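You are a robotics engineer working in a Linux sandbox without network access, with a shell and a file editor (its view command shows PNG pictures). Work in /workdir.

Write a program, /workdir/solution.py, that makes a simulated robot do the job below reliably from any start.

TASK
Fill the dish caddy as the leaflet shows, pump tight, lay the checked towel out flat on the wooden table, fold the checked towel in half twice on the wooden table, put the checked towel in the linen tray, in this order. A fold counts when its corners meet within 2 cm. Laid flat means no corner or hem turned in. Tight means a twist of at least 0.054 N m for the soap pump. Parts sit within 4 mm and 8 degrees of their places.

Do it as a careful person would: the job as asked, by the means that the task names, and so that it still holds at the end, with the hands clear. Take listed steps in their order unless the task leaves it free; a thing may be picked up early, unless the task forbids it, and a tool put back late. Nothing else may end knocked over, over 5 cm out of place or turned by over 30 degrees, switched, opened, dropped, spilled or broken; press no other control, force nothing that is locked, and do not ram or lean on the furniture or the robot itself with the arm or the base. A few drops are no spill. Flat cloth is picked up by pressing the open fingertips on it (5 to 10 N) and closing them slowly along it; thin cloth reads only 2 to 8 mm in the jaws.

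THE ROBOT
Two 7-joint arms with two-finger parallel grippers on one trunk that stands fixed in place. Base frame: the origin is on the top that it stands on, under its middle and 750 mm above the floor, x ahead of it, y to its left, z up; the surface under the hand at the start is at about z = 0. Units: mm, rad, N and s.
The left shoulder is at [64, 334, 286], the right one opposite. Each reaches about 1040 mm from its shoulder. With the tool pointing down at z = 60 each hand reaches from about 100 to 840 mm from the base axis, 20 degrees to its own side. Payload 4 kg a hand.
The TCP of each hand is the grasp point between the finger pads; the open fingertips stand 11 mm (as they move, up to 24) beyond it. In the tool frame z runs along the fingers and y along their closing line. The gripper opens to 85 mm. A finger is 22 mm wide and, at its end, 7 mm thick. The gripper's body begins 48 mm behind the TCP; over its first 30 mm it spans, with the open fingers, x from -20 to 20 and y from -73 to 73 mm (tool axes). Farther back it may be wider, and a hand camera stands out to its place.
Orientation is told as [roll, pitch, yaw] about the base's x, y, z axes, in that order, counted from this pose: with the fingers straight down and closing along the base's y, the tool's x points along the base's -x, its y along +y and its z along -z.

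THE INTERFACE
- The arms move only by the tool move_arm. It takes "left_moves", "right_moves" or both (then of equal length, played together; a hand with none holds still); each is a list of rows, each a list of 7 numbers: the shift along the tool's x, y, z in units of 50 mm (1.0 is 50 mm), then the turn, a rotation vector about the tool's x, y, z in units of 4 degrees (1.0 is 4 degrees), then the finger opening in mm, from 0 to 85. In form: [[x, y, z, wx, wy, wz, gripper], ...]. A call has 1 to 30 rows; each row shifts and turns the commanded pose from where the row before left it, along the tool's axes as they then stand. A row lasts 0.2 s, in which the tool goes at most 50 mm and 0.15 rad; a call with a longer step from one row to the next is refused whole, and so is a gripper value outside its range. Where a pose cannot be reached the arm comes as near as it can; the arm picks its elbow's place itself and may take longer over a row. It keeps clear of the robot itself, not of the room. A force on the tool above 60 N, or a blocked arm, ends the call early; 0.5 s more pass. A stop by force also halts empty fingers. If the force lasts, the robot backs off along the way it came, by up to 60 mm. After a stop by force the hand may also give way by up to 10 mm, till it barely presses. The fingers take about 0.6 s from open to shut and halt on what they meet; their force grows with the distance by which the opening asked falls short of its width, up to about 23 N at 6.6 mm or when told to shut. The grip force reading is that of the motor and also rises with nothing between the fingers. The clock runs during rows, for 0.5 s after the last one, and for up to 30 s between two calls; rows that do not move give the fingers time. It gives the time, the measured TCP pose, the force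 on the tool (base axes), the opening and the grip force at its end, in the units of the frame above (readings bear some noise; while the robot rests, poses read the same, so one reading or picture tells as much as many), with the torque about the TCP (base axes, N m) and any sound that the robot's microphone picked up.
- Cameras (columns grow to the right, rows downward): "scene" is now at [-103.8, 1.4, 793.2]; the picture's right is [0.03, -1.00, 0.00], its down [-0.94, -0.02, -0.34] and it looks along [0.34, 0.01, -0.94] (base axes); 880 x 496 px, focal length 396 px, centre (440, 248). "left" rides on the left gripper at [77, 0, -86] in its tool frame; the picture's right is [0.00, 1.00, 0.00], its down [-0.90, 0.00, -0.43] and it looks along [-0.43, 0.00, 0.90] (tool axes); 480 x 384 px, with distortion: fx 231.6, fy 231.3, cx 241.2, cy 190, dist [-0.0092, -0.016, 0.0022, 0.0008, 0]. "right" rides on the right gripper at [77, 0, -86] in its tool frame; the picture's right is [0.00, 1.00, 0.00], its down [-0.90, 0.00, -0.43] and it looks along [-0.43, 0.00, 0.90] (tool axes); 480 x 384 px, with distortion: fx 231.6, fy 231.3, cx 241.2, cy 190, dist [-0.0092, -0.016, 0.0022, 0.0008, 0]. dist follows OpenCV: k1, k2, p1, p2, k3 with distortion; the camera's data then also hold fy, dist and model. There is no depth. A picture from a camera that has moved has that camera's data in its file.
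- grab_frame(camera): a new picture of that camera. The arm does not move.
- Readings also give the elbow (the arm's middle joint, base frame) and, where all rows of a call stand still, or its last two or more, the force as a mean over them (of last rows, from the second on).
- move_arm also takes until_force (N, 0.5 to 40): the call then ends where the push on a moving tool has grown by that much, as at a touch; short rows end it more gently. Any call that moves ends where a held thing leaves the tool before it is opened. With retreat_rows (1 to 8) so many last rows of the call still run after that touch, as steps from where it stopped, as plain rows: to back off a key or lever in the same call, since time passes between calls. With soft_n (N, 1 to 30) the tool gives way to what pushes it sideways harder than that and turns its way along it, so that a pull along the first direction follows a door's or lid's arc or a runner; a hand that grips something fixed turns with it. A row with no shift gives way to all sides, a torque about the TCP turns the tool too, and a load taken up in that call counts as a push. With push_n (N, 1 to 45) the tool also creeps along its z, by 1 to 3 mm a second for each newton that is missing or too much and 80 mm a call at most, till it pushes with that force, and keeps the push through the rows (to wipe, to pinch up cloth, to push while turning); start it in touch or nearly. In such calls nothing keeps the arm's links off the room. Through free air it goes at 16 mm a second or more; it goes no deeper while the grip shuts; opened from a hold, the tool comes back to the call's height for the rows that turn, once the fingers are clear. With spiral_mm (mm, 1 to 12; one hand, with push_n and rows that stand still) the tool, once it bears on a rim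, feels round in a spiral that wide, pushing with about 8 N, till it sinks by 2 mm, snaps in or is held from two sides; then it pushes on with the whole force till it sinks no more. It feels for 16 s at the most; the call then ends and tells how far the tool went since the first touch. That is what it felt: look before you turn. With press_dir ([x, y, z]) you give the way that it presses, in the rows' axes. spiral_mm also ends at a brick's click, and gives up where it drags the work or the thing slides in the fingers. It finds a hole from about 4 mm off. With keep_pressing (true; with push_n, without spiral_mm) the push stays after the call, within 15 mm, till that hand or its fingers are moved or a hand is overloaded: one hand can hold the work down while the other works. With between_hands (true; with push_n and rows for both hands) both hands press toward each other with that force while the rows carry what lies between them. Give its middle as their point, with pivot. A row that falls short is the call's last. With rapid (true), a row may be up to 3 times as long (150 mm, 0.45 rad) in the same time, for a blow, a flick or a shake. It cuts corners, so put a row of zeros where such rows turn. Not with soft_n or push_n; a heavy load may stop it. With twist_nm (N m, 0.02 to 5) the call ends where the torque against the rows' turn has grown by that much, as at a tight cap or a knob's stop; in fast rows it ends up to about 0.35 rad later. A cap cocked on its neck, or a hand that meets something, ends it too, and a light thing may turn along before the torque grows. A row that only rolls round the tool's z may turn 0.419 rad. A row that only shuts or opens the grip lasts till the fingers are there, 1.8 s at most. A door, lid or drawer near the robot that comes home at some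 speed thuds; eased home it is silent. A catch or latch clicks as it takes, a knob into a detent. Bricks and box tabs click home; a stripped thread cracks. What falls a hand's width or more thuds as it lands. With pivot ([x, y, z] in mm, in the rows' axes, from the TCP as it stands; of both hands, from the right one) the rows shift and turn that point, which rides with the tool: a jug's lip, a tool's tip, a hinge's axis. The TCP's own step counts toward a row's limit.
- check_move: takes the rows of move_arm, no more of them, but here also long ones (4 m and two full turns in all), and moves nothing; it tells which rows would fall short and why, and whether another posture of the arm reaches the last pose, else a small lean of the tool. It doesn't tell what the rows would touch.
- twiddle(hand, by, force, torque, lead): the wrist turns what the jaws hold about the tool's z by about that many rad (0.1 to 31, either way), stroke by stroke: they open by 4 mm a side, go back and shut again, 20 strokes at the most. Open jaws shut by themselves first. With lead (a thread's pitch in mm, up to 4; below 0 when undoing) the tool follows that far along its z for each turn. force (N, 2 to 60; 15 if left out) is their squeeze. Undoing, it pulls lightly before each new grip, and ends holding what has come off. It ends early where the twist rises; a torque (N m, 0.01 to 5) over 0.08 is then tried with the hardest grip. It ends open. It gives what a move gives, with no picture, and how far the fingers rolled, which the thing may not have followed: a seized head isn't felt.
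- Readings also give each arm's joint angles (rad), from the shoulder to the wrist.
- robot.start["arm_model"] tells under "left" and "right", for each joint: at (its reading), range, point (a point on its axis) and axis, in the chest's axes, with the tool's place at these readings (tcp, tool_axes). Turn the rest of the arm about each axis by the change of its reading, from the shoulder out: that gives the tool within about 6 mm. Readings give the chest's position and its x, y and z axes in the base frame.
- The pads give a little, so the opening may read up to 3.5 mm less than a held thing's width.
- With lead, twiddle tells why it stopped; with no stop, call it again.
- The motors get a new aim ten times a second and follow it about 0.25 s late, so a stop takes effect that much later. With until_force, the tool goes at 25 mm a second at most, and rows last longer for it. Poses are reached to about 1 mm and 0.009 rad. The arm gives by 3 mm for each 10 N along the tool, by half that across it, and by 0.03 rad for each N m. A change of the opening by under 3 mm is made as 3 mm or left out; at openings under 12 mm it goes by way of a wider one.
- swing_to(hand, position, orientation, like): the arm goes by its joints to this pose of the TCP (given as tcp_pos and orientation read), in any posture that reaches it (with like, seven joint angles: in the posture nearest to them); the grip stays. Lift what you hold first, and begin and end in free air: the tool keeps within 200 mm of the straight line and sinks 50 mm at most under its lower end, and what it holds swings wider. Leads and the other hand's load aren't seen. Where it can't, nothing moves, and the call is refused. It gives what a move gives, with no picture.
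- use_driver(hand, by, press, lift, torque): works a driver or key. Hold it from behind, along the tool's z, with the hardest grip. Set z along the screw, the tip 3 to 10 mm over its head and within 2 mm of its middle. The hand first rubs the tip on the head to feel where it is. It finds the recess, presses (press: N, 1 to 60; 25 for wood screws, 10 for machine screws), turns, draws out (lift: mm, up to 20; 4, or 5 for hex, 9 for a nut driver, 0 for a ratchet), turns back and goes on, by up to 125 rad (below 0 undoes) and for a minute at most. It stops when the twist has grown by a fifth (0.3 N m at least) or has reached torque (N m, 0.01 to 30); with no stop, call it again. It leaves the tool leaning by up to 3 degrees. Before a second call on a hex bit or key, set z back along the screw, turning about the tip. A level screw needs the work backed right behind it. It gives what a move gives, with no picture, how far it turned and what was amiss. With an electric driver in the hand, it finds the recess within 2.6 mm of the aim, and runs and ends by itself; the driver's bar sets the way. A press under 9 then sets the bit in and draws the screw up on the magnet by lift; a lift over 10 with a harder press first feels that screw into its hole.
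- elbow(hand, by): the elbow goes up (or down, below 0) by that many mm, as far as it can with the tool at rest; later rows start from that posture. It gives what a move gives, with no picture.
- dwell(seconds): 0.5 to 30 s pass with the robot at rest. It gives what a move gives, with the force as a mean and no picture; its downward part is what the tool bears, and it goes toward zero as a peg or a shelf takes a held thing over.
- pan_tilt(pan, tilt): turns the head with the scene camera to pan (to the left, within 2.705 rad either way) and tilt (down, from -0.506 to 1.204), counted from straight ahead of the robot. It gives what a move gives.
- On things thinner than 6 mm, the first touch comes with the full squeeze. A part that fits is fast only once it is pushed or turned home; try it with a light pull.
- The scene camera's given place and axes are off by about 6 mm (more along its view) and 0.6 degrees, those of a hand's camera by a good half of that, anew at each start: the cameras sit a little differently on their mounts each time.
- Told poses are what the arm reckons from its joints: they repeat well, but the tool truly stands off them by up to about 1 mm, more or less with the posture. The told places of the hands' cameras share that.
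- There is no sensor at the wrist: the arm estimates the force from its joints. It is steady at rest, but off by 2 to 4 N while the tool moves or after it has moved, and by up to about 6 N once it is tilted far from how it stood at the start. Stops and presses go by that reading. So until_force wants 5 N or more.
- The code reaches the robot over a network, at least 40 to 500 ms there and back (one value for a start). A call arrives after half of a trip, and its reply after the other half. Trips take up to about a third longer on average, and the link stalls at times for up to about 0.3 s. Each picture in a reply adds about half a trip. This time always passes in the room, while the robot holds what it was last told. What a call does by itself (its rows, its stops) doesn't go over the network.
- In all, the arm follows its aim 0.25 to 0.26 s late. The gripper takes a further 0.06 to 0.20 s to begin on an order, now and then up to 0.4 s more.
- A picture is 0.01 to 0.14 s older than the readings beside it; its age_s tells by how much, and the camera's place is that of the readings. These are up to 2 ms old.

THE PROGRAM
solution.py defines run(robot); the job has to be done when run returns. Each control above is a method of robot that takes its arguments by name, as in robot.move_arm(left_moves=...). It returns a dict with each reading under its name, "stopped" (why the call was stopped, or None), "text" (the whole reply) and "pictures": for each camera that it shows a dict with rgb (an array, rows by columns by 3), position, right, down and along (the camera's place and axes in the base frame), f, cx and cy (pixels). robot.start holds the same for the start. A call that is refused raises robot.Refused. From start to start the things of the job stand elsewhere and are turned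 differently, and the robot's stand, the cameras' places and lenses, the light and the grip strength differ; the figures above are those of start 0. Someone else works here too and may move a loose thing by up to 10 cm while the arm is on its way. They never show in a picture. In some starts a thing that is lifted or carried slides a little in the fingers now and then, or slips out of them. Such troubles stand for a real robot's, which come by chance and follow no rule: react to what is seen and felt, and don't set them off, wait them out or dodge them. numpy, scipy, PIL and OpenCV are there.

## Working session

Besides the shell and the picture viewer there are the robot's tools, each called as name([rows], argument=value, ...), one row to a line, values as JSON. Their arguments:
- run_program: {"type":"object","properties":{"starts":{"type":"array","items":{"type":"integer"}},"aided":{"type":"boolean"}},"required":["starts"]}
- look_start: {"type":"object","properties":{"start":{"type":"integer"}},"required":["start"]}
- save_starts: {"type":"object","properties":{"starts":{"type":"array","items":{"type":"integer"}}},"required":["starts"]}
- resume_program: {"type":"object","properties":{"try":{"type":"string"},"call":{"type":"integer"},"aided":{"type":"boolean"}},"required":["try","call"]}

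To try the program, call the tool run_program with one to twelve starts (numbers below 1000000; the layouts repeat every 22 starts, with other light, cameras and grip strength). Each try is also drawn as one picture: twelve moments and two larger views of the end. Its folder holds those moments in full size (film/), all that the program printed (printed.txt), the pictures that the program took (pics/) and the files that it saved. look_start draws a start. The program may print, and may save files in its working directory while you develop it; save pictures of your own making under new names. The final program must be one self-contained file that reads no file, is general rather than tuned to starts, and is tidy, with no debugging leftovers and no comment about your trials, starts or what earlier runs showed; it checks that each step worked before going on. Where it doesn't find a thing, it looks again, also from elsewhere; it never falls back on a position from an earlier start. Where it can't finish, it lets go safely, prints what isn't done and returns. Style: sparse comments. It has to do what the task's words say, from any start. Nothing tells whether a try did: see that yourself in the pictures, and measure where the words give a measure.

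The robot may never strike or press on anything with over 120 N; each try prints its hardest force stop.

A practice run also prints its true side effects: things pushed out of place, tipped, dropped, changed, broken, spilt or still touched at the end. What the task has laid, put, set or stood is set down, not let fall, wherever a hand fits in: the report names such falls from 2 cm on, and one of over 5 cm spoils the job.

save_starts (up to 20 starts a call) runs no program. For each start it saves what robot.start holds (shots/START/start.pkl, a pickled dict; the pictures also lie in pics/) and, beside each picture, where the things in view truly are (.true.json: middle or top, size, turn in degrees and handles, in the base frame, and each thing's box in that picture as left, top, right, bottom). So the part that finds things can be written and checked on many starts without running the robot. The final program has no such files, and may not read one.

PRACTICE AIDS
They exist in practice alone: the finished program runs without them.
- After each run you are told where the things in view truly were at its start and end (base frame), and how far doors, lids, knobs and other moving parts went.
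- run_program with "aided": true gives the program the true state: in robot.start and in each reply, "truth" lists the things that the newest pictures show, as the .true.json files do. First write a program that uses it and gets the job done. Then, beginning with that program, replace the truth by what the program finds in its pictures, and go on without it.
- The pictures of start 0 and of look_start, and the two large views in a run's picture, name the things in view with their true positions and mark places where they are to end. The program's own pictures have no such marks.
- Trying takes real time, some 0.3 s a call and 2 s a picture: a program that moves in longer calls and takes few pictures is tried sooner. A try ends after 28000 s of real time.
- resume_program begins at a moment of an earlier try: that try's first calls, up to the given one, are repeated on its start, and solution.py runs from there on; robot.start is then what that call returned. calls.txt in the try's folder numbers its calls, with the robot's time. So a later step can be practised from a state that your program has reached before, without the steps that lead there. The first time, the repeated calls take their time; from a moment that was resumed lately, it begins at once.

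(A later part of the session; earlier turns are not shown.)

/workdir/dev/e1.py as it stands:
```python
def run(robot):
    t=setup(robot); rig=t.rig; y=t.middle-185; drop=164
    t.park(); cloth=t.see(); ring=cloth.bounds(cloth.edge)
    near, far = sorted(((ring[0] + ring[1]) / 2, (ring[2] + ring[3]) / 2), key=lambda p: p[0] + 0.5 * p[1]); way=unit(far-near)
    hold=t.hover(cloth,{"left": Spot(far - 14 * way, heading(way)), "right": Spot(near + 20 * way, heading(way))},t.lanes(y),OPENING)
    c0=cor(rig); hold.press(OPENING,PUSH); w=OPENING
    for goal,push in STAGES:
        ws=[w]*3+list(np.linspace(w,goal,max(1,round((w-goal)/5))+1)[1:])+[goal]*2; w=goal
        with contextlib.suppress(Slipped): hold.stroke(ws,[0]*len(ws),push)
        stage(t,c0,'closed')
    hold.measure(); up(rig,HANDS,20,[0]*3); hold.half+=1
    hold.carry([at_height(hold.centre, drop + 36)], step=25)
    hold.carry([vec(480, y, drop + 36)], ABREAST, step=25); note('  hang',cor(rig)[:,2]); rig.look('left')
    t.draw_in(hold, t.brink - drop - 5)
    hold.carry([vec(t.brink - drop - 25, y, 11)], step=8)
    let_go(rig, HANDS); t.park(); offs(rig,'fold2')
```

View /workdir/out/a.png

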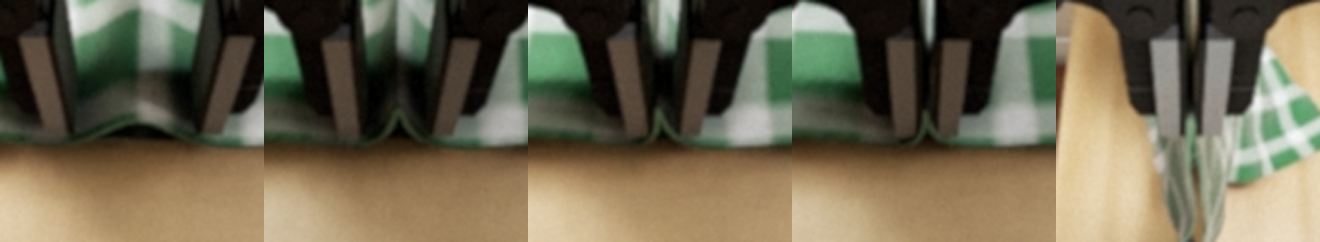

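```bash
cd /workdir/dev; wc -l core.py shapes.py parts.py caddy.py cloth.py towel.py run_x.py e1.py dbg.py dbg2.py; cat towel.py
```

```text
  367 core.py
  265 shapes.py
  186 parts.py
  338 caddy.py
  204 cloth.py
  460 towel.py
   41 run_x.py
   16 e1.py
   34 dbg.py
   68 dbg2.py
 1979 total


# ---------------------------------------------------------------- the tray

TRAY = Shape([(np.vstack([lathe((18, 0), (18, 28), middle=c, sides=24) for c in frame((274, 194), (0, 0, 0))]), "grey")],
             spacing=8)
RIM = vec(0, -113, 32)
LEVEL = (15, 15, 0.01, 0.01, 0.01, 80)


def reaching(arm, p, yaw):
    """Tool axes for a point: fingers down, leaning no more than it takes, their tips level if that will do."""
    out = heading(p - arm.point[0])
    leans = sorted(np.arange(-0.7, 1.3, 0.05), key=abs)
    for way, lean in [(yaw, a) for a in leans if abs(a) < 0.42] + [(out, a) for a in leans]:
        q, margin = arm.solve(p, down(way, lean) @ rz(way - out - math.pi))
        if margin > 0.06 and q[3] > 0.55:
            return down(way, lean) @ rz(way - yaw)
    raise Failed("a place is out of reach")


class Tray:
    """Finds the linen tray and slides it by its rim with the left hand."""

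    def __init__(self, rig):
        self.rig, self.home, self.seen, self.aside = rig, None, None, False

    def find(self):
        rig = self.rig
        for y in (-150, -60, 300):
            rig.fly({"right": (vec(380, -420, 300), down(1.57))}, 250)
            rig.fly({"left": (vec(520, y, 330), reaching(rig.arm["left"], vec(520, y, 330), -2.5))}, 250)
            view = rig.look("scene")
            guesses = Evidence([view], (60, -350), (620, 560), TRAY.tones, 5, 32).guesses(
                TRAY, [(np.eye(3), turns(180, 4) - math.pi / 2, [0])], 3)
            tray = max((refine(guess, [view], spread=LEVEL) for guess in guesses), key=lambda t: t.score)
            if tray.score > SURE:
                self.seen = tray
                return tray, view
        raise Failed("the linen tray was not found")

    def true_scene_camera(self):
        """Measures the tray with the right hand's camera, and corrects the scene camera's mount by it."""
        rig, views = self.rig, []
        tray, view = self.find()
        rig.fly({"left": (vec(330, 420, 330), down(-1.57))}, 250)
        for yaw, slant in ((1.5, 0.3), (2.1, 0.4)):
            p, R = eye(tray.p, yaw, 370, slant)
            rig.fly({"right": (p, R)}, 200)
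            views.append(rig.look("right"))
        true = settle(tray.nudged, LEVEL, views, reaches=(16, 12, 8, 6, 4, 3, 2, 1.5))

        def place(x):
            rig.offset["scene"] = x
            view.mount(x)
            return true

        if true.score < SURE or settle(place, (6, 6, 8, 10, 10, 10), [view], reaches=(12, 9, 6, 4, 3, 2, 1.5)).score < SURE:
            rig.offset["scene"] = np.zeros(6)
            raise Failed("the linen tray is not where it was")

    def slide(self, goal):
        rig, hand = self.rig, "left"
        for _ in range(TRIES):
            tray, _ = self.find()
            if norm(tray.p - goal.p) < 15 and norm(rotvec(tray.R.T @ goal.R)) < 0.1:
                return
            start, end = ((t.world(RIM), down(heading(-t.R[:, 0]))) for t in (tray, goal))
            try:
                rig.grip[hand] = 40.0
                rig.fly({hand: (start[0] + 45 * UP, start[1])}, 130)
                if not rig.move({hand: start}, step=12, until_force=10):
                    rig.trace({hand: [start] * 5}, [30, 20, 10, 0, 0])
                    if 2 < rig.width(hand) < 7:
                        self.home = self.home or tray
                        rig.move({hand: (end[0] + 2 * UP, end[1])}, step=25, ease=True)
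            except Failed as why:
                print(f"linen tray: {why}")
            rig.set_grip([hand], 30)
            rig.shift([hand], 70 * UP)
        raise Failed("the linen tray could not be moved")

    def set_aside(self, y):
        self.slide(Thing(TRAY, (385, y, 0)))
        self.aside = True

    def bring_back(self):
        self.slide(self.home or self.seen)
        self.aside = False


# ---------------------------------------------------------------- holding cloth

SIDE = {"left": 1, "right": -1}
ABREAST = math.pi / 2
TIPS = 24.0
INSET, SWEEP = 24.0, 30.0
ROUNDS = 40
PRESS, MORE, FOLD2, REST, UNLOAD = 6, 4, (62, 14), 22, 9
Spot = collections.namedtuple("Spot", "point yaw inward", defaults=[np.zeros(3)])


def fingertips(arm, tip, yaw, tilt=np.zeros(3)):
    """The pose that puts the shut fingertips at a point."""
    R = rot(tilt) @ reaching(arm, tip + TIPS * UP, yaw)
    return tip - TIPS * R[:, 2], R


def wrist_room(arm, stops):
    """How far the wrist stays from the end of its turn through these (point, yaw)."""
    angles = np.array([yaw - heading(p - arm.point[0]) for p, yaw in stops])
    angles += angles[0] % (2 * math.pi) - angles[0]
    return min(angles.min(), 2 * math.pi - angles.max(), 0.45)


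class Hold:
    """One hand or both that take the towel by their spots and carry it as one."""

    def __init__(self, rig, spots, ahead=()):
        self.rig, self.spots = rig, spots
        self.bearing = heading(spots["left"].point - spots["right"].point) if len(spots) == 2 else 0.0
        self.measure([spot.point for spot in spots.values()])

        def merit(twist):
            facing = sum(math.cos(twist[hand]) * SIDE[hand] > 0.5 for hand in spots)
            room = [wrist_room(rig.arm[hand], [(self.place(hand, centre, bearing), twist[hand] + bearing)
                                               for centre, bearing in [(self.centre, self.bearing), *ahead]])
                    for hand in spots]
            return sum(room) - 0.1 * facing - 10 * (facing == 2 and self.half < 135)

        self.twist = max(({hand: spots[hand].yaw - self.bearing + flip for hand, flip in zip(spots, flips)}
                          for flips in itertools.product((0, math.pi), repeat=len(spots))), key=merit)

    def measure(self, points=None):
        points = points or [self.rig.pos(hand) + TIPS * self.rig.axes(hand)[:, 2] for hand in self.spots]
        self.centre, self.half = np.mean(points, axis=0), norm((points[0] - points[-1])[:2]) / 2

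    def place(self, hand, centre, bearing):
        return centre + SIDE[hand] * self.half * flat(bearing)

    def poses(self, centre, bearing):
        return {hand: fingertips(self.rig.arm[hand], self.place(hand, centre, bearing), self.twist[hand] + bearing)
                for hand in self.spots}

    def over_spots(self, z, tilt=0.0):
        return {hand: fingertips(self.rig.arm[hand], at_height(spot.point, z), self.twist[hand] + self.bearing,
                                 tilt * np.cross(spot.inward, UP)) for hand, spot in self.spots.items()}

    def stroke(self, widths, shifts, push):
        """Shuts or opens the fingers on the table; at a hem the hand goes along, so that the inner finger rests."""
        rig = self.rig
        rig.trace({hand: [(rig.pos(hand) + spot.inward * shift, rig.axes(hand)) for shift in shifts]
                   for hand, spot in self.spots.items()}, widths, push_n=push)

    def press(self, opening, push, tilt=0.0):
        self.rig.move(self.over_spots(6, tilt), step=25)
        self.stroke([opening] * 6, [0] * 6, push)

    def pinch(self, opening, push, tilt):
        """Presses the open fingertips on the cloth and closes them along it."""
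        rig = self.rig
        self.press(opening, push, tilt)
        rest = REST if opening > 45 else 0
        widths = [*np.linspace(opening, rest, round((opening - rest) / 7.5) + 1)[1:], *[rest] * (2 if rest else 4)]
        self.stroke(widths, [0.45 * (opening - width) for width in [opening, opening, *widths[:-2]]], push)
        if rest:
            rig.trace({hand: [(rig.pos(hand) + z * UP, rig.axes(hand)) for z in (UNLOAD / 2, *[UNLOAD] * 5)] for hand in self.spots}, [rest, rest, 0, 0, 0, 0])
            note('   eased', [(rig.pos(h)[2], rig.force(h)[2], rig.width(h)) for h in self.spots])
        self.measure()
        self.carry([at_height(self.centre, 28)], step=12)
        if not all(1 < rig.width(hand) < 16 for hand in self.spots):
            note('  MISS', [rig.width(h) for h in self.spots])
            self.carry([at_height(self.centre, 8)], step=12)
            let_go(rig, self.spots)
            raise Failed("the pinch missed the cloth")

    def carry(self, points, bearing=None, step=35):
        """Takes the middle between the fingertips through these points. A turn is made on the way to the first."""
        rig, bearing = self.rig, self.bearing if bearing is None else bearing
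        paths = {hand: [rig.pose(hand)] for hand in self.spots}
        for centre in points:
            goals, turn = self.poses(centre, bearing), bearing - self.bearing
            angle = max(blend(paths[hand][-1], goal, [])[1] for hand, goal in goals.items())
            n = math.ceil(max((norm(centre - self.centre) + abs(turn) * self.half) / step, angle / 0.09, 1))
            for hand, goal in goals.items():
                fractions = np.arange(1, n + 1) / n
                for t, (p, R) in zip(fractions, blend(paths[hand][-1], goal, fractions)[0]):
                    bulge = flat(self.bearing + t * turn) - (1 - t) * flat(self.bearing) - t * flat(bearing)
                    paths[hand].append((p + SIDE[hand] * self.half * bulge, R))
            self.centre, self.bearing = centre, bearing
        stopped = rig.trace({hand: path[1:] for hand, path in paths.items()})
        if stopped or any(norm(rig.pos(hand) - path[-1][0]) > 15 for hand, path in paths.items()):
            raise Failed(stopped or "a hand fell short of its goal")

    def stretch(self):
        """Moves the hands apart till the cloth between them is taut."""
        self.half = DIAGONAL / 2 - 20
        self.rig.move(self.poses(self.centre, self.bearing), step=4, until_force=6)
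        self.measure()
        self.half -= 5

    def smooth_out(self):
        """Lets go while pressing, so that the outer fingers stroke the pinched corners flat."""
        self.stroke([0] * 4, [0] * 4, 8)
        with contextlib.suppress(Slipped):
            self.stroke([*np.linspace(13, 56, 7), 56, 56], -np.linspace(0, SWEEP, 9), 8)
        let_go(self.rig, self.spots, 56)


def let_go(rig, hands, opening=40):
    with contextlib.suppress(Slipped):
        if any(rig.grip[hand] < opening for hand in hands):
            rig.trace({hand: [rig.pose(hand)] * 4 for hand in hands}, [15, opening, opening, opening])
    rig.grip.update({hand: opening for hand in hands})
    with contextlib.suppress(Slipped):
        rig.shift(hands, 70 * UP, step=25)


# ---------------------------------------------------------------- the towel's steps

class Towel:
    """Lays the towel out, folds it twice and puts it in the tray."""

    def __init__(self, rig, middle):
        self.rig, self.middle, self.tray = rig, middle, Tray(rig)
        self.brink = self.last = self.folds = None
        self.smoothed, self.random = 0, np.random.default_rng(0)

    def park(self, hands=HANDS):
        self.rig.fly({hand: (vec(370, self.middle + SIDE[hand] * 460, 290), down(-SIDE[hand] * 1.57))
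                      for hand in hands}, 150)

    def see(self):
        return Cloth(self.rig.look("scene"), (100, self.middle - 390), (self.brink + 20, self.middle + 400))

    def find_brink(self):
        """Where the table ends, far from the robot."""
        self.park()
        plan = Plan(self.rig.look("scene"), (450, self.middle - 250), (700, self.middle + 250), 2, 0)
        fall = np.diff(cv2.GaussianBlur(plan.rgb, (0, 0), 1).mean(2), axis=0)
        self.brink = float(plan.points[np.argmin(np.median(fall, axis=1)), 0, 0]) - 6

    def can_pinch(self, hand, point):
        return (190 < norm(at_height(point - self.rig.arm[hand].point[0], 0)) < 710 and norm(point[:2]) > 130 and
                point[0] < self.brink - 6 and point[1] > self.middle - 375)

    def hover(self, cloth, spots, ahead, opening, tilt=0.0):
        """Brings the hands over their spots, and makes sure that the towel still lies as it was seen."""
        rig, hold = self.rig, Hold(self.rig, spots, ahead)
        rig.grip.update({hand: opening for hand in spots})
        rig.fly(hold.over_spots(80, tilt), 140)
        if cloth.has_moved(rig.look("scene")):
            raise Moved("the towel has been moved")
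        return hold

    def take(self, cloth, spots, ahead=(), opening=38, push=8, tilt=0.0):
        hold = self.hover(cloth, spots, ahead, opening, tilt)
        hold.pinch(opening, push, tilt)
        return hold

    def by_hands(self, pair):
        spots = dict(zip(HANDS, sorted(pair, key=lambda spot: -spot.point[1])))
        return spots if all(self.can_pinch(hand, spot.point) for hand, spot in spots.items()) else None

    def trail(self, hand):
        """Lifts the towel clear by one hand and lays it across the table, or in a heap if the tray is there."""
        rig, side, arm = self.rig, SIDE[hand], self.rig.arm[hand]
        rig.move({hand: fingertips(arm, at_height(rig.pos(hand), 280), heading(-rig.axes(hand)[:, 0]))})
        start, end = (side * 260, -side * 210) if self.tray.aside else (-200, -220)
        rig.move({hand: fingertips(arm, vec(450, self.middle + start, 545), -side * 2.2)}, ease=True)
        rig.move({hand: fingertips(arm, vec(380, self.middle + end, 21), -side * 2.2)}, step=40)
        self.last = rig.pos(hand)
        let_go(rig, [hand])

    def draw_out(self, cloth):
        """A first or fresh start: hangs the towel from a corner or a tip."""
        ways = [flat(a) for a in self.random.uniform(0, 2 * math.pi, 10)]
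        away = cloth.centre if self.last is None else self.last
        for tip in cloth.corners + sorted(map(cloth.extremity, ways), key=lambda c: -norm(c.point - away)):
            point = tip.point + 28 * tip.inward
            for hand in HANDS[::1 if point[1] > 0 else -1]:
                if self.can_pinch(hand, point):
                    self.take(cloth, {hand: Spot(point, heading(tip.inward))}, opening=42)
                    return self.trail(hand)
        raise Failed("the towel is out of reach")

    def pairs(self, cloth):
        """Two spots to hold the towel by and the way to go on, the most promising first."""
        def by_edge(corner, toward):
            along, across = sorted(corner.hems, key=lambda hem: -hem @ (toward - corner.point))
            return Spot(corner.point + INSET * along + 13 * across, heading(along) + math.pi / 2, along)

        def by_corner(corner, toward):
            along, across = sorted(corner.hems, key=lambda hem: -hem @ (toward - corner.point))
            return Spot(corner.point + 20 * along + 30 * across, heading(along))

        def by_tip(tip, toward):
            way = unit(tip.inward + unit(toward - tip.point))
            return Spot(tip.point + 28 * way, heading(way))

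        for a, b in cloth.long_hems():
            yield self.lay_out, by_edge(a, b.point), by_edge(b, a.point)
        hems = [(c, cloth.hem_from(c, c.hems[k]), c.hems[1 - k]) for c in cloth.corners for k in (0, 1)]
        for corner, end, across in sorted(hems, key=lambda h: -norm(h[1] - h[0].point)):
            way = unit(end - corner.point)
            if norm(end - corner.point) > BREADTH + 20:
                yield self.spread, by_corner(corner, end), Spot(end - 45 * way + 30 * across, heading(way))
        for corner, i in itertools.product(cloth.corners, cloth.tips()):
            span = cloth.edge[i] - corner.point
            if -100 < norm(span) - LENGTH < 15 and max(hem @ unit(span) for hem in corner.hems) > 0.96:
                tip = cloth.extremity(unit(span), cloth.edge[i])
                yield self.spread, by_corner(corner, tip.point), by_tip(tip, corner.point)
        hull = cloth.edge[spatial.ConvexHull(cloth.edge[:, :2]).vertices]
        a, b = max(itertools.combinations(hull, 2), key=lambda pair: norm(pair[0] - pair[1]))
        if norm(a - b) > 400:
            yield self.spread, by_tip(cloth.extremity(a - b), b), by_tip(cloth.extremity(b - a), a)

    def lanes(self, y):
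        return [(vec(x, y, 0), ABREAST) for x in (self.brink, 250)]

    def draw_in(self, hold, x):
        """Hangs the cloth beyond the table's edge and draws it back over the edge, so that it trails flat."""
        y, out = hold.centre[1], self.brink + 50
        hold.carry([vec(out, y, hold.centre[2]), vec(out, y, 66), vec(out - 110, y, 31), vec(x, y, 21)], step=25)

    def spread(self, cloth, spots):
        """Opens the towel further, from any two places."""
        hold = self.take(cloth, spots, self.lanes(self.middle))
        hold.half -= 5
        hold.carry([at_height(hold.centre, 180)], step=45)
        hold.carry([vec(450, self.middle, 310)], ABREAST)
        hold.stretch()
        self.draw_in(hold, self.brink - 240)
        while hold.centre[0] > 215:
            over = self.see().edge[:, 0].max() - (self.brink - 22)
            if over < 4:
                break
            hold.carry([hold.centre - (min(over + 5, 40), 0, 0)], step=20)
        hold.carry([at_height(hold.centre, 9)])
        let_go(self.rig, HANDS)

    def lay_out(self, cloth, spots):
        """Hangs the towel from both corners of a long hem and lays it down, that hem leading as it did."""
        hold = self.take(cloth, spots, self.lanes(self.middle), opening=36)
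        way = np.sign((hold.centre - cloth.centre) @ flat(hold.bearing - ABREAST))
        drop, half = BREADTH - 15, LENGTH / 2 - INSET - 16
        end = self.brink - 22 - BREADTH / 2 + way * (BREADTH / 2 - 13)
        hold.carry([at_height(hold.centre, 150)], step=45)
        hold.half = max(half, hold.half)
        hold.carry([vec(380, self.middle, drop + 30)], ABREAST)
        hold.carry([vec(end - way * (drop + 35), self.middle, drop + 30)], step=20)
        hold.carry([vec(end - way * back, self.middle, z)
                    for back, z in ((drop + 35, drop), (drop, drop - 12), (30, 28), (0, 7))], step=25)
        hold.smooth_out()

    def smooth(self, cloth, a, b):
        """Presses two corners down and strokes them apart, which takes the slack out of the hem between them."""
        spots = self.by_hands([Spot(c.point + 30 * c.inward, heading(way), way)
                               for c, d in ((a, b), (b, a)) for way in [unit(d.point - c.point)]])
        if not spots:
            raise Failed("a corner is out of reach")
        hold = self.hover(cloth, spots, (), 14)
        hold.press(14, PRESS)
        hold.stroke([14] * 8, -np.linspace(0, (LENGTH - norm(a.point - b.point)) / 2 + MORE, 8), PRESS)
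        self.rig.shift(HANDS, 70 * UP, step=25)

    def open_up(self, cloth):
        """One move toward a towel that lies flat."""
        corners = cloth.all_corners((40, 16), 12)
        if corners and self.smoothed < 3:
            self.smoothed += 1
            return self.smooth(cloth, *min(corners[:2], corners[2:], key=lambda pair: norm(pair[0].point - pair[1].point)))
        self.smoothed = 0
        for go_on, *pair in self.pairs(cloth):
            if self.by_hands(pair):
                return go_on(cloth, self.by_hands(pair))
        return self.draw_out(cloth)

    def fold(self, cloth, ring):
        """Lifts the cloth by the middle of its long sides, so that its halves hang together, and lays it down."""
        y, opening, push = (self.middle - 185, *FOLD2) if self.folds else (self.middle, 38, 8)
        near, far = sorted(((ring[0] + ring[1]) / 2, (ring[2] + ring[3]) / 2), key=lambda p: p[0] + 0.5 * p[1])
        way, drop = unit(far - near), SIZES[self.folds][0] / 2
        hold = self.take(cloth, {"left": Spot(far - 20 * way, heading(way)), "right": Spot(near + 20 * way, heading(way))},
                         self.lanes(y), opening, push)
        self.folds += 1
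        hold.half += 1
        hold.carry([at_height(hold.centre, drop + 36)], step=25)
        hold.carry([vec(480, y, drop + 36)], ABREAST, step=25)
        self.draw_in(hold, self.brink - drop - 5)
        hold.carry([vec(self.brink - drop - 25, y, 11)], step=8)
        let_go(self.rig, HANDS)

    def stow(self, cloth, ring, tray):
        """Takes the folded towel by its last crease and lays it in the tray."""
        a, b = min(ring[:2], ring[2:], key=lambda side: side[0][0] + side[1][0])
        along = unit(a - b) * np.sign((a - b)[1])
        inward, bearing = np.cross(along, UP), heading(tray.R[:, 0])
        spots = {hand: Spot((a + b) / 2 + SIDE[hand] * (norm(a - b) / 2 - 23) * along + 8 * inward, heading(along), inward)
                 for hand in HANDS}
        hold = self.take(cloth, spots, [(tray.p, bearing)], opening=40, push=11, tilt=0.1)
        hold.carry([at_height(hold.centre, 200)], step=20)
        hold.carry([tray.world(vec(0, -100, 200))], bearing, step=20)
        hold.carry([tray.world(vec(0, -100 + 138 * math.sin(a) + 12 * a, 4 + max(138 * math.cos(a), 10)))
                    for a in np.linspace(0, 1.5, 11)], step=20)
        let_go(self.rig, HANDS, 26)

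    def recover(self, why):
        """Gets both hands free; a towel that one hand still holds is laid down first."""
        rig = self.rig
        print(f"towel: {why}")
        holding = [hand for hand in HANDS if rig.grip[hand] == 0 and rig.width(hand) > 1 and
                   (rig.pos(hand)[2] > 75 or rig.pos(hand)[0] > self.brink - 150)]
        free = [hand for hand in HANDS if hand not in holding[:1]]
        with contextlib.suppress(Failed):
            let_go(rig, free)
            self.park(free)
            for hand in holding[:1]:
                self.trail(hand)
        if any(rig.grip[hand] == 0 for hand in HANDS):
            let_go(rig, HANDS)

    def advance(self):
        """Looks how the towel lies and does the step that is next. Returns whether all is done."""
        tray = self.tray
        self.park()
        cloth = self.see()
        if self.folds == 2 and not tray.aside and cloth.lies_folded_in(tray.seen):
            return True
        if not self.folds:
            self.folds = 0 if tray.aside and cloth.all_corners((11 + 3 * self.smoothed, 13)) else None
        ring = None if self.folds is None else cloth.rectangle(SIZES[self.folds], (22, 13))
        if ring is None:
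            self.folds = None
            if tray.aside:
                self.open_up(cloth)
            elif room(cloth.edge + 10 * UP, [tray.find()[0]]) < -5:
                self.draw_out(cloth)
            else:
                tray.set_aside(self.middle + 415)
        elif self.folds < 2:
            self.fold(cloth, ring)
        elif tray.aside:
            tray.bring_back()
        else:
            self.stow(cloth, ring, tray.find()[0])
        return False

    def put_away(self):
        self.rig.call("pan_tilt", pan=0, tilt=1.1)
        for _ in range(ROUNDS):
            try:
                if self.brink is None:
                    self.tray.true_scene_camera()
                    self.find_brink()
                if self.advance():
                    return
            except Failed as why:
                self.recover(why)
        raise Failed("the towel could not be put away")
```

```bash
cd /workdir/dev; cat core.py
```

```text
import collections
import contextlib
import functools
import itertools
import math

import cv2
import numpy as np
from scipy import ndimage, spatial
from scipy.spatial.transform import Rotation

UP = np.array([0.0, 0.0, 1.0])
POINTING_DOWN = np.diag([-1.0, 1.0, -1.0])
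HANDS = ("left", "right")
OPEN = 85.0
WRIST = 309.0
LENS = np.array([77.0, 0.0, -86.0])


class Failed(Exception):
    """A step did not work."""


class Slipped(Failed):
    """A held thing left the fingers."""


class Moved(Failed):
    """A thing no longer lies as it was seen."""


# ---------------------------------------------------------------- geometry

def vec(*a):
    return np.array(a, float)


def norm(v):
    return float(np.linalg.norm(v))


def unit(v):
    return np.asarray(v, float) / max(norm(v), 1e-9)


def rot(v):
    return Rotation.from_rotvec(np.asarray(v, float)).as_matrix()


def rotvec(R):
    return Rotation.from_matrix(R).as_rotvec()


def rz(a):
    c, s = math.cos(a), math.sin(a)
    return np.array([[c, -s, 0], [s, c, 0], [0, 0, 1.0]])


def heading(v):
    return math.atan2(v[1], v[0])


def flat(a):
    return vec(math.cos(a), math.sin(a), 0)


def wrap(a, period=2 * math.pi):
    return (a + period / 2) % period - period / 2


def at_height(p, z):
    return vec(p[0], p[1], z)


def level_grid(low, high, res, z):
    x, y = np.meshgrid(np.arange(low[0], high[0], res), np.arange(low[1], high[1], res), indexing="ij")
    return np.stack([x, y, np.full(x.shape, float(z))], -1)


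def disc(radius):
    n = 2 * int(round(radius)) + 1
    return cv2.getStructuringElement(cv2.MORPH_ELLIPSE, (n, n))


def down(yaw=0.0, lean=0.0):
    """Tool axes: fingers down, their tips leaning by `lean` toward the heading `yaw`."""
    return rz(yaw) @ rot([0, -lean, 0]) @ POINTING_DOWN


def spin_between(A, B):
    rel = B @ A.T
    return math.atan2(rel[1, 0] - rel[0, 1], rel[0, 0] + rel[1, 1])


def blend(start, goal, fractions, laps=0):
    """Poses on the straight line, with `laps` more turns about the vertical, and the angle turned."""
    (p0, R0), (p1, R1) = start, goal
    spin = spin_between(R0, R1)
    rest = rotvec(rz(-spin) @ R1 @ R0.T)
    spin += laps * 2 * math.pi
    return [(p0 + (p1 - p0) * t, rz(spin * t) @ rot(rest * t) @ R0) for t in fractions], abs(spin) + norm(rest)


def eased(n):
    t = np.arange(1, n + 1) / n
    return t * t * (3 - 2 * t)


# ---------------------------------------------------------------- the robot

def tip_length(width):
    """How far the fingertips stand beyond the TCP."""
    return 24 - 13 * ((width - 10) / 75) ** 2


def hand_blocks(width):
    """Convex pieces of fingers and palm in the tool frame, as (z, y from, y to, half x) sections."""
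    e, g = tip_length(width), width / 2
    finger = [[(e, g, g + 7, 11), (e - 18, g, g + 13, 11), (e - 38, g, g + 15, 11)],
              [(e - 36, g + 1, g + 17, 14), (e - 50, g + 1, g + 23, 17), (e - 62, g + 1, g + 31, 18)],
              [(e - 52, g, g + 20, 19), (-80, 8, 48 + g * 0.6, 19), (-100, 8, 48 + g * 0.4, 19)]]
    blocks = [[(x, s * y, z) for z, a, b, half in part for y in (a, b) for x in (-half, half)]
              for part in finger for s in (-1, 1)]
    blocks.append([(x, y, z) for z, half in ((-48, 20), (-100, 36)) for y in (-32, 32) for x in (-half, half)])
    return [np.array(b, float) for b in blocks]


class Arm:
    """Kinematics of one arm."""

    def __init__(self, model, chest):
        self.zero = np.array(model["at"])
        self.limit = np.array(model["range"])
        self.point = np.array(model["point"]) + chest
        self.axis = np.array([unit(a) for a in model["axis"]])
        self.tcp = np.array(model["tcp"]) + chest
        self.axes = np.array(model["tool_axes"]).T

    def forward(self, q):
        turns = Rotation.from_rotvec(self.axis * (q - self.zero)[:, None]).as_matrix()
        R, t, points, axes = np.eye(3), np.zeros(3), [], []
        for p, a, T in zip(self.point, self.axis, turns):
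            points.append(R @ p + t)
            axes.append(R @ a)
            t = R @ (p - T @ p) + t
            R = R @ T
        return R @ self.tcp + t, R @ self.axes, np.array(points), np.array(axes)

    def follow(self, q, p, R, steps=8):
        """The joint angles nearest to q that reach the pose, and the miss in mm."""
        miss = 1e9
        for _ in range(steps):
            tp, tR, points, axes = self.forward(q)
            err = np.r_[p - tp, 300 * rotvec(R @ tR.T)]
            miss = norm(err)
            if miss < 0.5:
                break
            J = np.vstack([np.cross(axes, tp - points).T, 300 * axes.T])
            step = J.T @ np.linalg.solve(J @ J.T + 100 * np.eye(6), err)
            q = q + step * min(1, 0.5 / max(norm(step), 1e-9))
        return q, miss

    def margin(self, q):
        return float(np.min(np.minimum(q - self.limit[:, 0], self.limit[:, 1] - q)))

    def solve(self, p, R):
        """The elbow-up posture for a pose and its margin to the joints' ends (below 0: out of reach)."""
        out = heading(p - WRIST * R[:, 2] - self.point[0])
        q = vec(out * np.sign(self.axis[0, 2]), 0.4, 0, 1.6, 0, 1.15, 0)
        _, tR, _, axes = self.forward(q)
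        q[6] = spin_between(tR, R) * np.sign(axes[6, 2])
        q, miss = self.follow(q, p, R, 25)
        q = wrap(q)
        return q, min(self.margin(q), q[3] - 0.3) if miss < 2 else -1.0


class View:
    """A picture with its camera."""

    def __init__(self, picture):
        self.tool = None
        self.rgb = np.ascontiguousarray(picture["rgb"])
        self.h, self.w = self.rgb.shape[:2]
        self.pos = np.array(picture["position"], float)
        u, _, vt = np.linalg.svd(np.array([picture[k] for k in ("right", "down", "along")], float).T)
        self.R = u @ vt
        self.f = vec(picture["f"], picture.get("fy", picture["f"]))
        self.c = vec(picture["cx"], picture["cy"]) - 0.5
        self.dist = np.array(picture.get("dist", np.zeros(5)), float)
        self.told = self.pos, self.R
        self.free = np.ones((self.h, self.w), np.uint8)

    def mount(self, offset):
        """Corrects the camera's place by a shift (mm) and a turn (mrad) in its own axes."""
        pos, R = self.told
        self.pos, self.R = pos + R @ offset[:3], R @ rot(offset[3:] / 1000)

    def mask_hand(self, p, R, width):
        self.tool = p, R
        for block in hand_blocks(width):
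            hull = cv2.convexHull(np.clip(self.project(p + block @ R.T), -2000, 2000).astype(np.int32))
            cv2.fillConvexPoly(self.free, hull, 0)
        self.free = cv2.erode(self.free, disc(10))

    def sees(self, P):
        uv = self.project(P)
        u, v = np.rint(uv[..., 0]).astype(int), np.rint(uv[..., 1]).astype(int)
        inside = (u >= 2) & (u < self.w - 2) & (v >= 2) & (v < self.h - 2) & ((P - self.pos) @ self.R[:, 2] > 20)
        return inside & (self.free[np.clip(v, 0, self.h - 1), np.clip(u, 0, self.w - 1)] > 0)

    def distort(self, n):
        k1, k2, p1, p2, k3 = self.dist
        x, y = n[..., 0], n[..., 1]
        r2 = np.minimum(x * x + y * y, 2.2)
        k = 1 + r2 * (k1 + r2 * (k2 + r2 * k3))
        return np.stack([x * k + 2 * p1 * x * y + p2 * (r2 + 2 * x * x),
                         y * k + 2 * p2 * x * y + p1 * (r2 + 2 * y * y)], -1)

    def project(self, P):
        c = (np.asarray(P, float) - self.pos) @ self.R
        return self.distort(c[..., :2] / np.maximum(c[..., 2:], 1.0)) * self.f + self.c

    def rays(self, uv):
        goal = (np.asarray(uv, float) - self.c) / self.f
        n = goal.copy()
        for _ in range(6):
            n += goal - self.distort(n)
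        d = np.concatenate([n, np.ones(n.shape[:-1] + (1,))], -1) @ self.R.T
        return d / np.linalg.norm(d, axis=-1, keepdims=True)

    def on_plane(self, uv, z=0.0):
        d = self.rays(uv)
        return self.pos + d * (z - self.pos[2]) / np.minimum(d[..., 2:], -1e-3)


class Rig:
    """Moves the hands along poses and takes pictures."""

    def __init__(self, robot):
        self.robot = robot
        self.now = robot.start
        chest = np.array(robot.start["chest position"])
        self.arm = {h: Arm(robot.start["arm_model"][h], chest) for h in HANDS}
        self.grip = {h: OPEN if self.width(h) > 20 else 0.0 for h in HANDS}
        self.offset = {camera: np.zeros(6) for camera in HANDS + ("scene",)}

    def pos(self, hand):
        return np.array(self.now[hand + "_tcp_pos"], float)

    def axes(self, hand):
        return Rotation.from_euler("xyz", self.now[hand + "_orientation"]).as_matrix() @ POINTING_DOWN

    def pose(self, hand):
        return self.pos(hand), self.axes(hand)

    def joints(self, hand):
        return np.array(self.now[hand + "_joint angles"], float)

    def width(self, hand):
        return self.now[hand + "_width"]

    def force(self, hand):
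        return np.array(self.now[hand + "_wrist_force"], float)

    def call(self, name, **args):
        try:
            self.now = getattr(self.robot, name)(**args)
        except self.robot.Refused as why:
            raise Failed(f"{name} was refused: {why}")
        stopped = self.now["stopped"]
        if stopped and "left the tool" in stopped:
            raise Slipped(stopped)
        return stopped

    def look(self, camera):
        view = View(self.robot.grab_frame(camera=camera)["pictures"][camera])
        view.mount(self.offset[camera])
        if camera in HANDS:
            view.mask_hand(*self.pose(camera), self.width(camera))
        return view

    def trace(self, paths, grips=None, **options):
        """Sends each hand through its list of poses, one row each. Returns why it stopped, if it did."""
        rows = {}
        for hand, poses in paths.items():
            p0, R0 = self.pose(hand)
            rows[hand] = []
            for i, (p, R) in enumerate(poses):
                grip = self.grip[hand] if grips is None else grips[i]
                row = *(R0.T @ (p - p0) / 50), *(rotvec(R0.T @ R) / math.radians(4)), grip
                rows[hand].append([float(x) for x in row])
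                p0, R0 = p, R
            self.grip[hand] = rows[hand][-1][-1]
        for i in range(0, max(map(len, rows.values())), 30):
            stopped = self.call("move_arm", **{h + "_moves": r[i:i + 30] for h, r in rows.items()}, **options)
            if stopped:
                return stopped
        return None

    def route(self, hand, goal):
        """Which way round the wrist should turn: (margin to the joints' ends, laps, angle)."""
        arm, start, options = self.arm[hand], self.pose(hand), []
        for laps in (0, 1, -1):
            angle = blend(start, goal, [], laps)[1]
            if laps and (angle > 7.5 or options[0][0] >= 0):
                continue
            n = math.ceil(max(angle / 0.4, norm(goal[0] - start[0]) / 70, 1))
            q, worst = self.joints(hand), 0.0
            for p, R in blend(start, goal, np.arange(1, n + 1) / n, laps)[0]:
                q, miss = arm.follow(q, p, R)
                worst = min(worst, arm.margin(q), 0 if miss < 3 else -1)
            options.append((worst, laps, angle))
        return max(options, key=lambda o: o[0] - 0.01 * o[2])

    def move(self, goals, step=45, ease=False, **options):
        """Straight lines to a pose for one hand or both. A stop that was not asked for is a failure."""
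        routes = {h: self.route(h, goal) for h, goal in goals.items()}
        rows = max(max(norm(goals[h][0] - self.pos(h)) / step, r[2] / 0.14) for h, r in routes.items())
        n = max(1, math.ceil(rows * (1.5 if ease else 1)))
        fractions = eased(n) if ease else np.arange(1, n + 1) / n
        stopped = self.trace({h: blend(self.pose(h), goal, fractions, routes[h][1])[0]
                              for h, goal in goals.items()}, **options)
        if options:
            return stopped
        if stopped:
            raise Failed(stopped)
        for hand, (p, R) in goals.items():
            if norm(self.pos(hand) - p) > 12 or norm(rotvec(self.axes(hand).T @ R)) > 0.12:
                raise Failed(f"the {hand} hand fell short of its goal")
        return None

    def shift(self, hands, by, **options):
        return self.move({h: (self.pos(h) + by, self.axes(h)) for h in hands}, **options)

    def set_grip(self, hands, width):
        self.trace({h: [self.pose(h)] for h in hands}, [width])

    def raise_elbow(self, hand):
        best = self.arm[hand].forward(self.arm[hand].solve(*self.pose(hand))[0])[2][3]
        elbow = np.array(self.now[hand + "_elbow"])
        if norm(elbow - best) > 110 and best[2] > elbow[2] + 10:
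            self.call("elbow", hand=hand, by=float(best[2] - elbow[2]))

    def fly(self, goals, height):
        """Up to a safe height, across, and down to the goals."""
        low = {h: (at_height(self.pos(h), height), self.axes(h)) for h in goals if self.pos(h)[2] < height - 5}
        if low:
            self.move(low)
        across = {h: (at_height(p, max(p[2], height)), R) for h, (p, R) in goals.items()}
        for hand, (p, R) in across.items():
            self.raise_elbow(hand)
            if self.route(hand, (p, R))[0] < -0.08:
                self.swing(hand, p, R)
        self.move(across)
        for hand in goals:
            self.raise_elbow(hand)
        if any(p[2] < height for p, _ in goals.values()):
            self.move(goals)

    def swing(self, hand, p, R):
        """Changes the arm's posture by its joints, well above the table."""
        high = 330
        if self.pos(hand)[2] < high - 5:
            self.move({hand: (at_height(self.pos(hand), high), self.axes(hand))})
        p = at_height(p, max(p[2], high))
        self.call("swing_to", hand=hand, position=p.tolist(), like=self.arm[hand].solve(p, R)[0].tolist(),
                  orientation=Rotation.from_matrix(R @ POINTING_DOWN).as_euler("xyz").tolist())
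```

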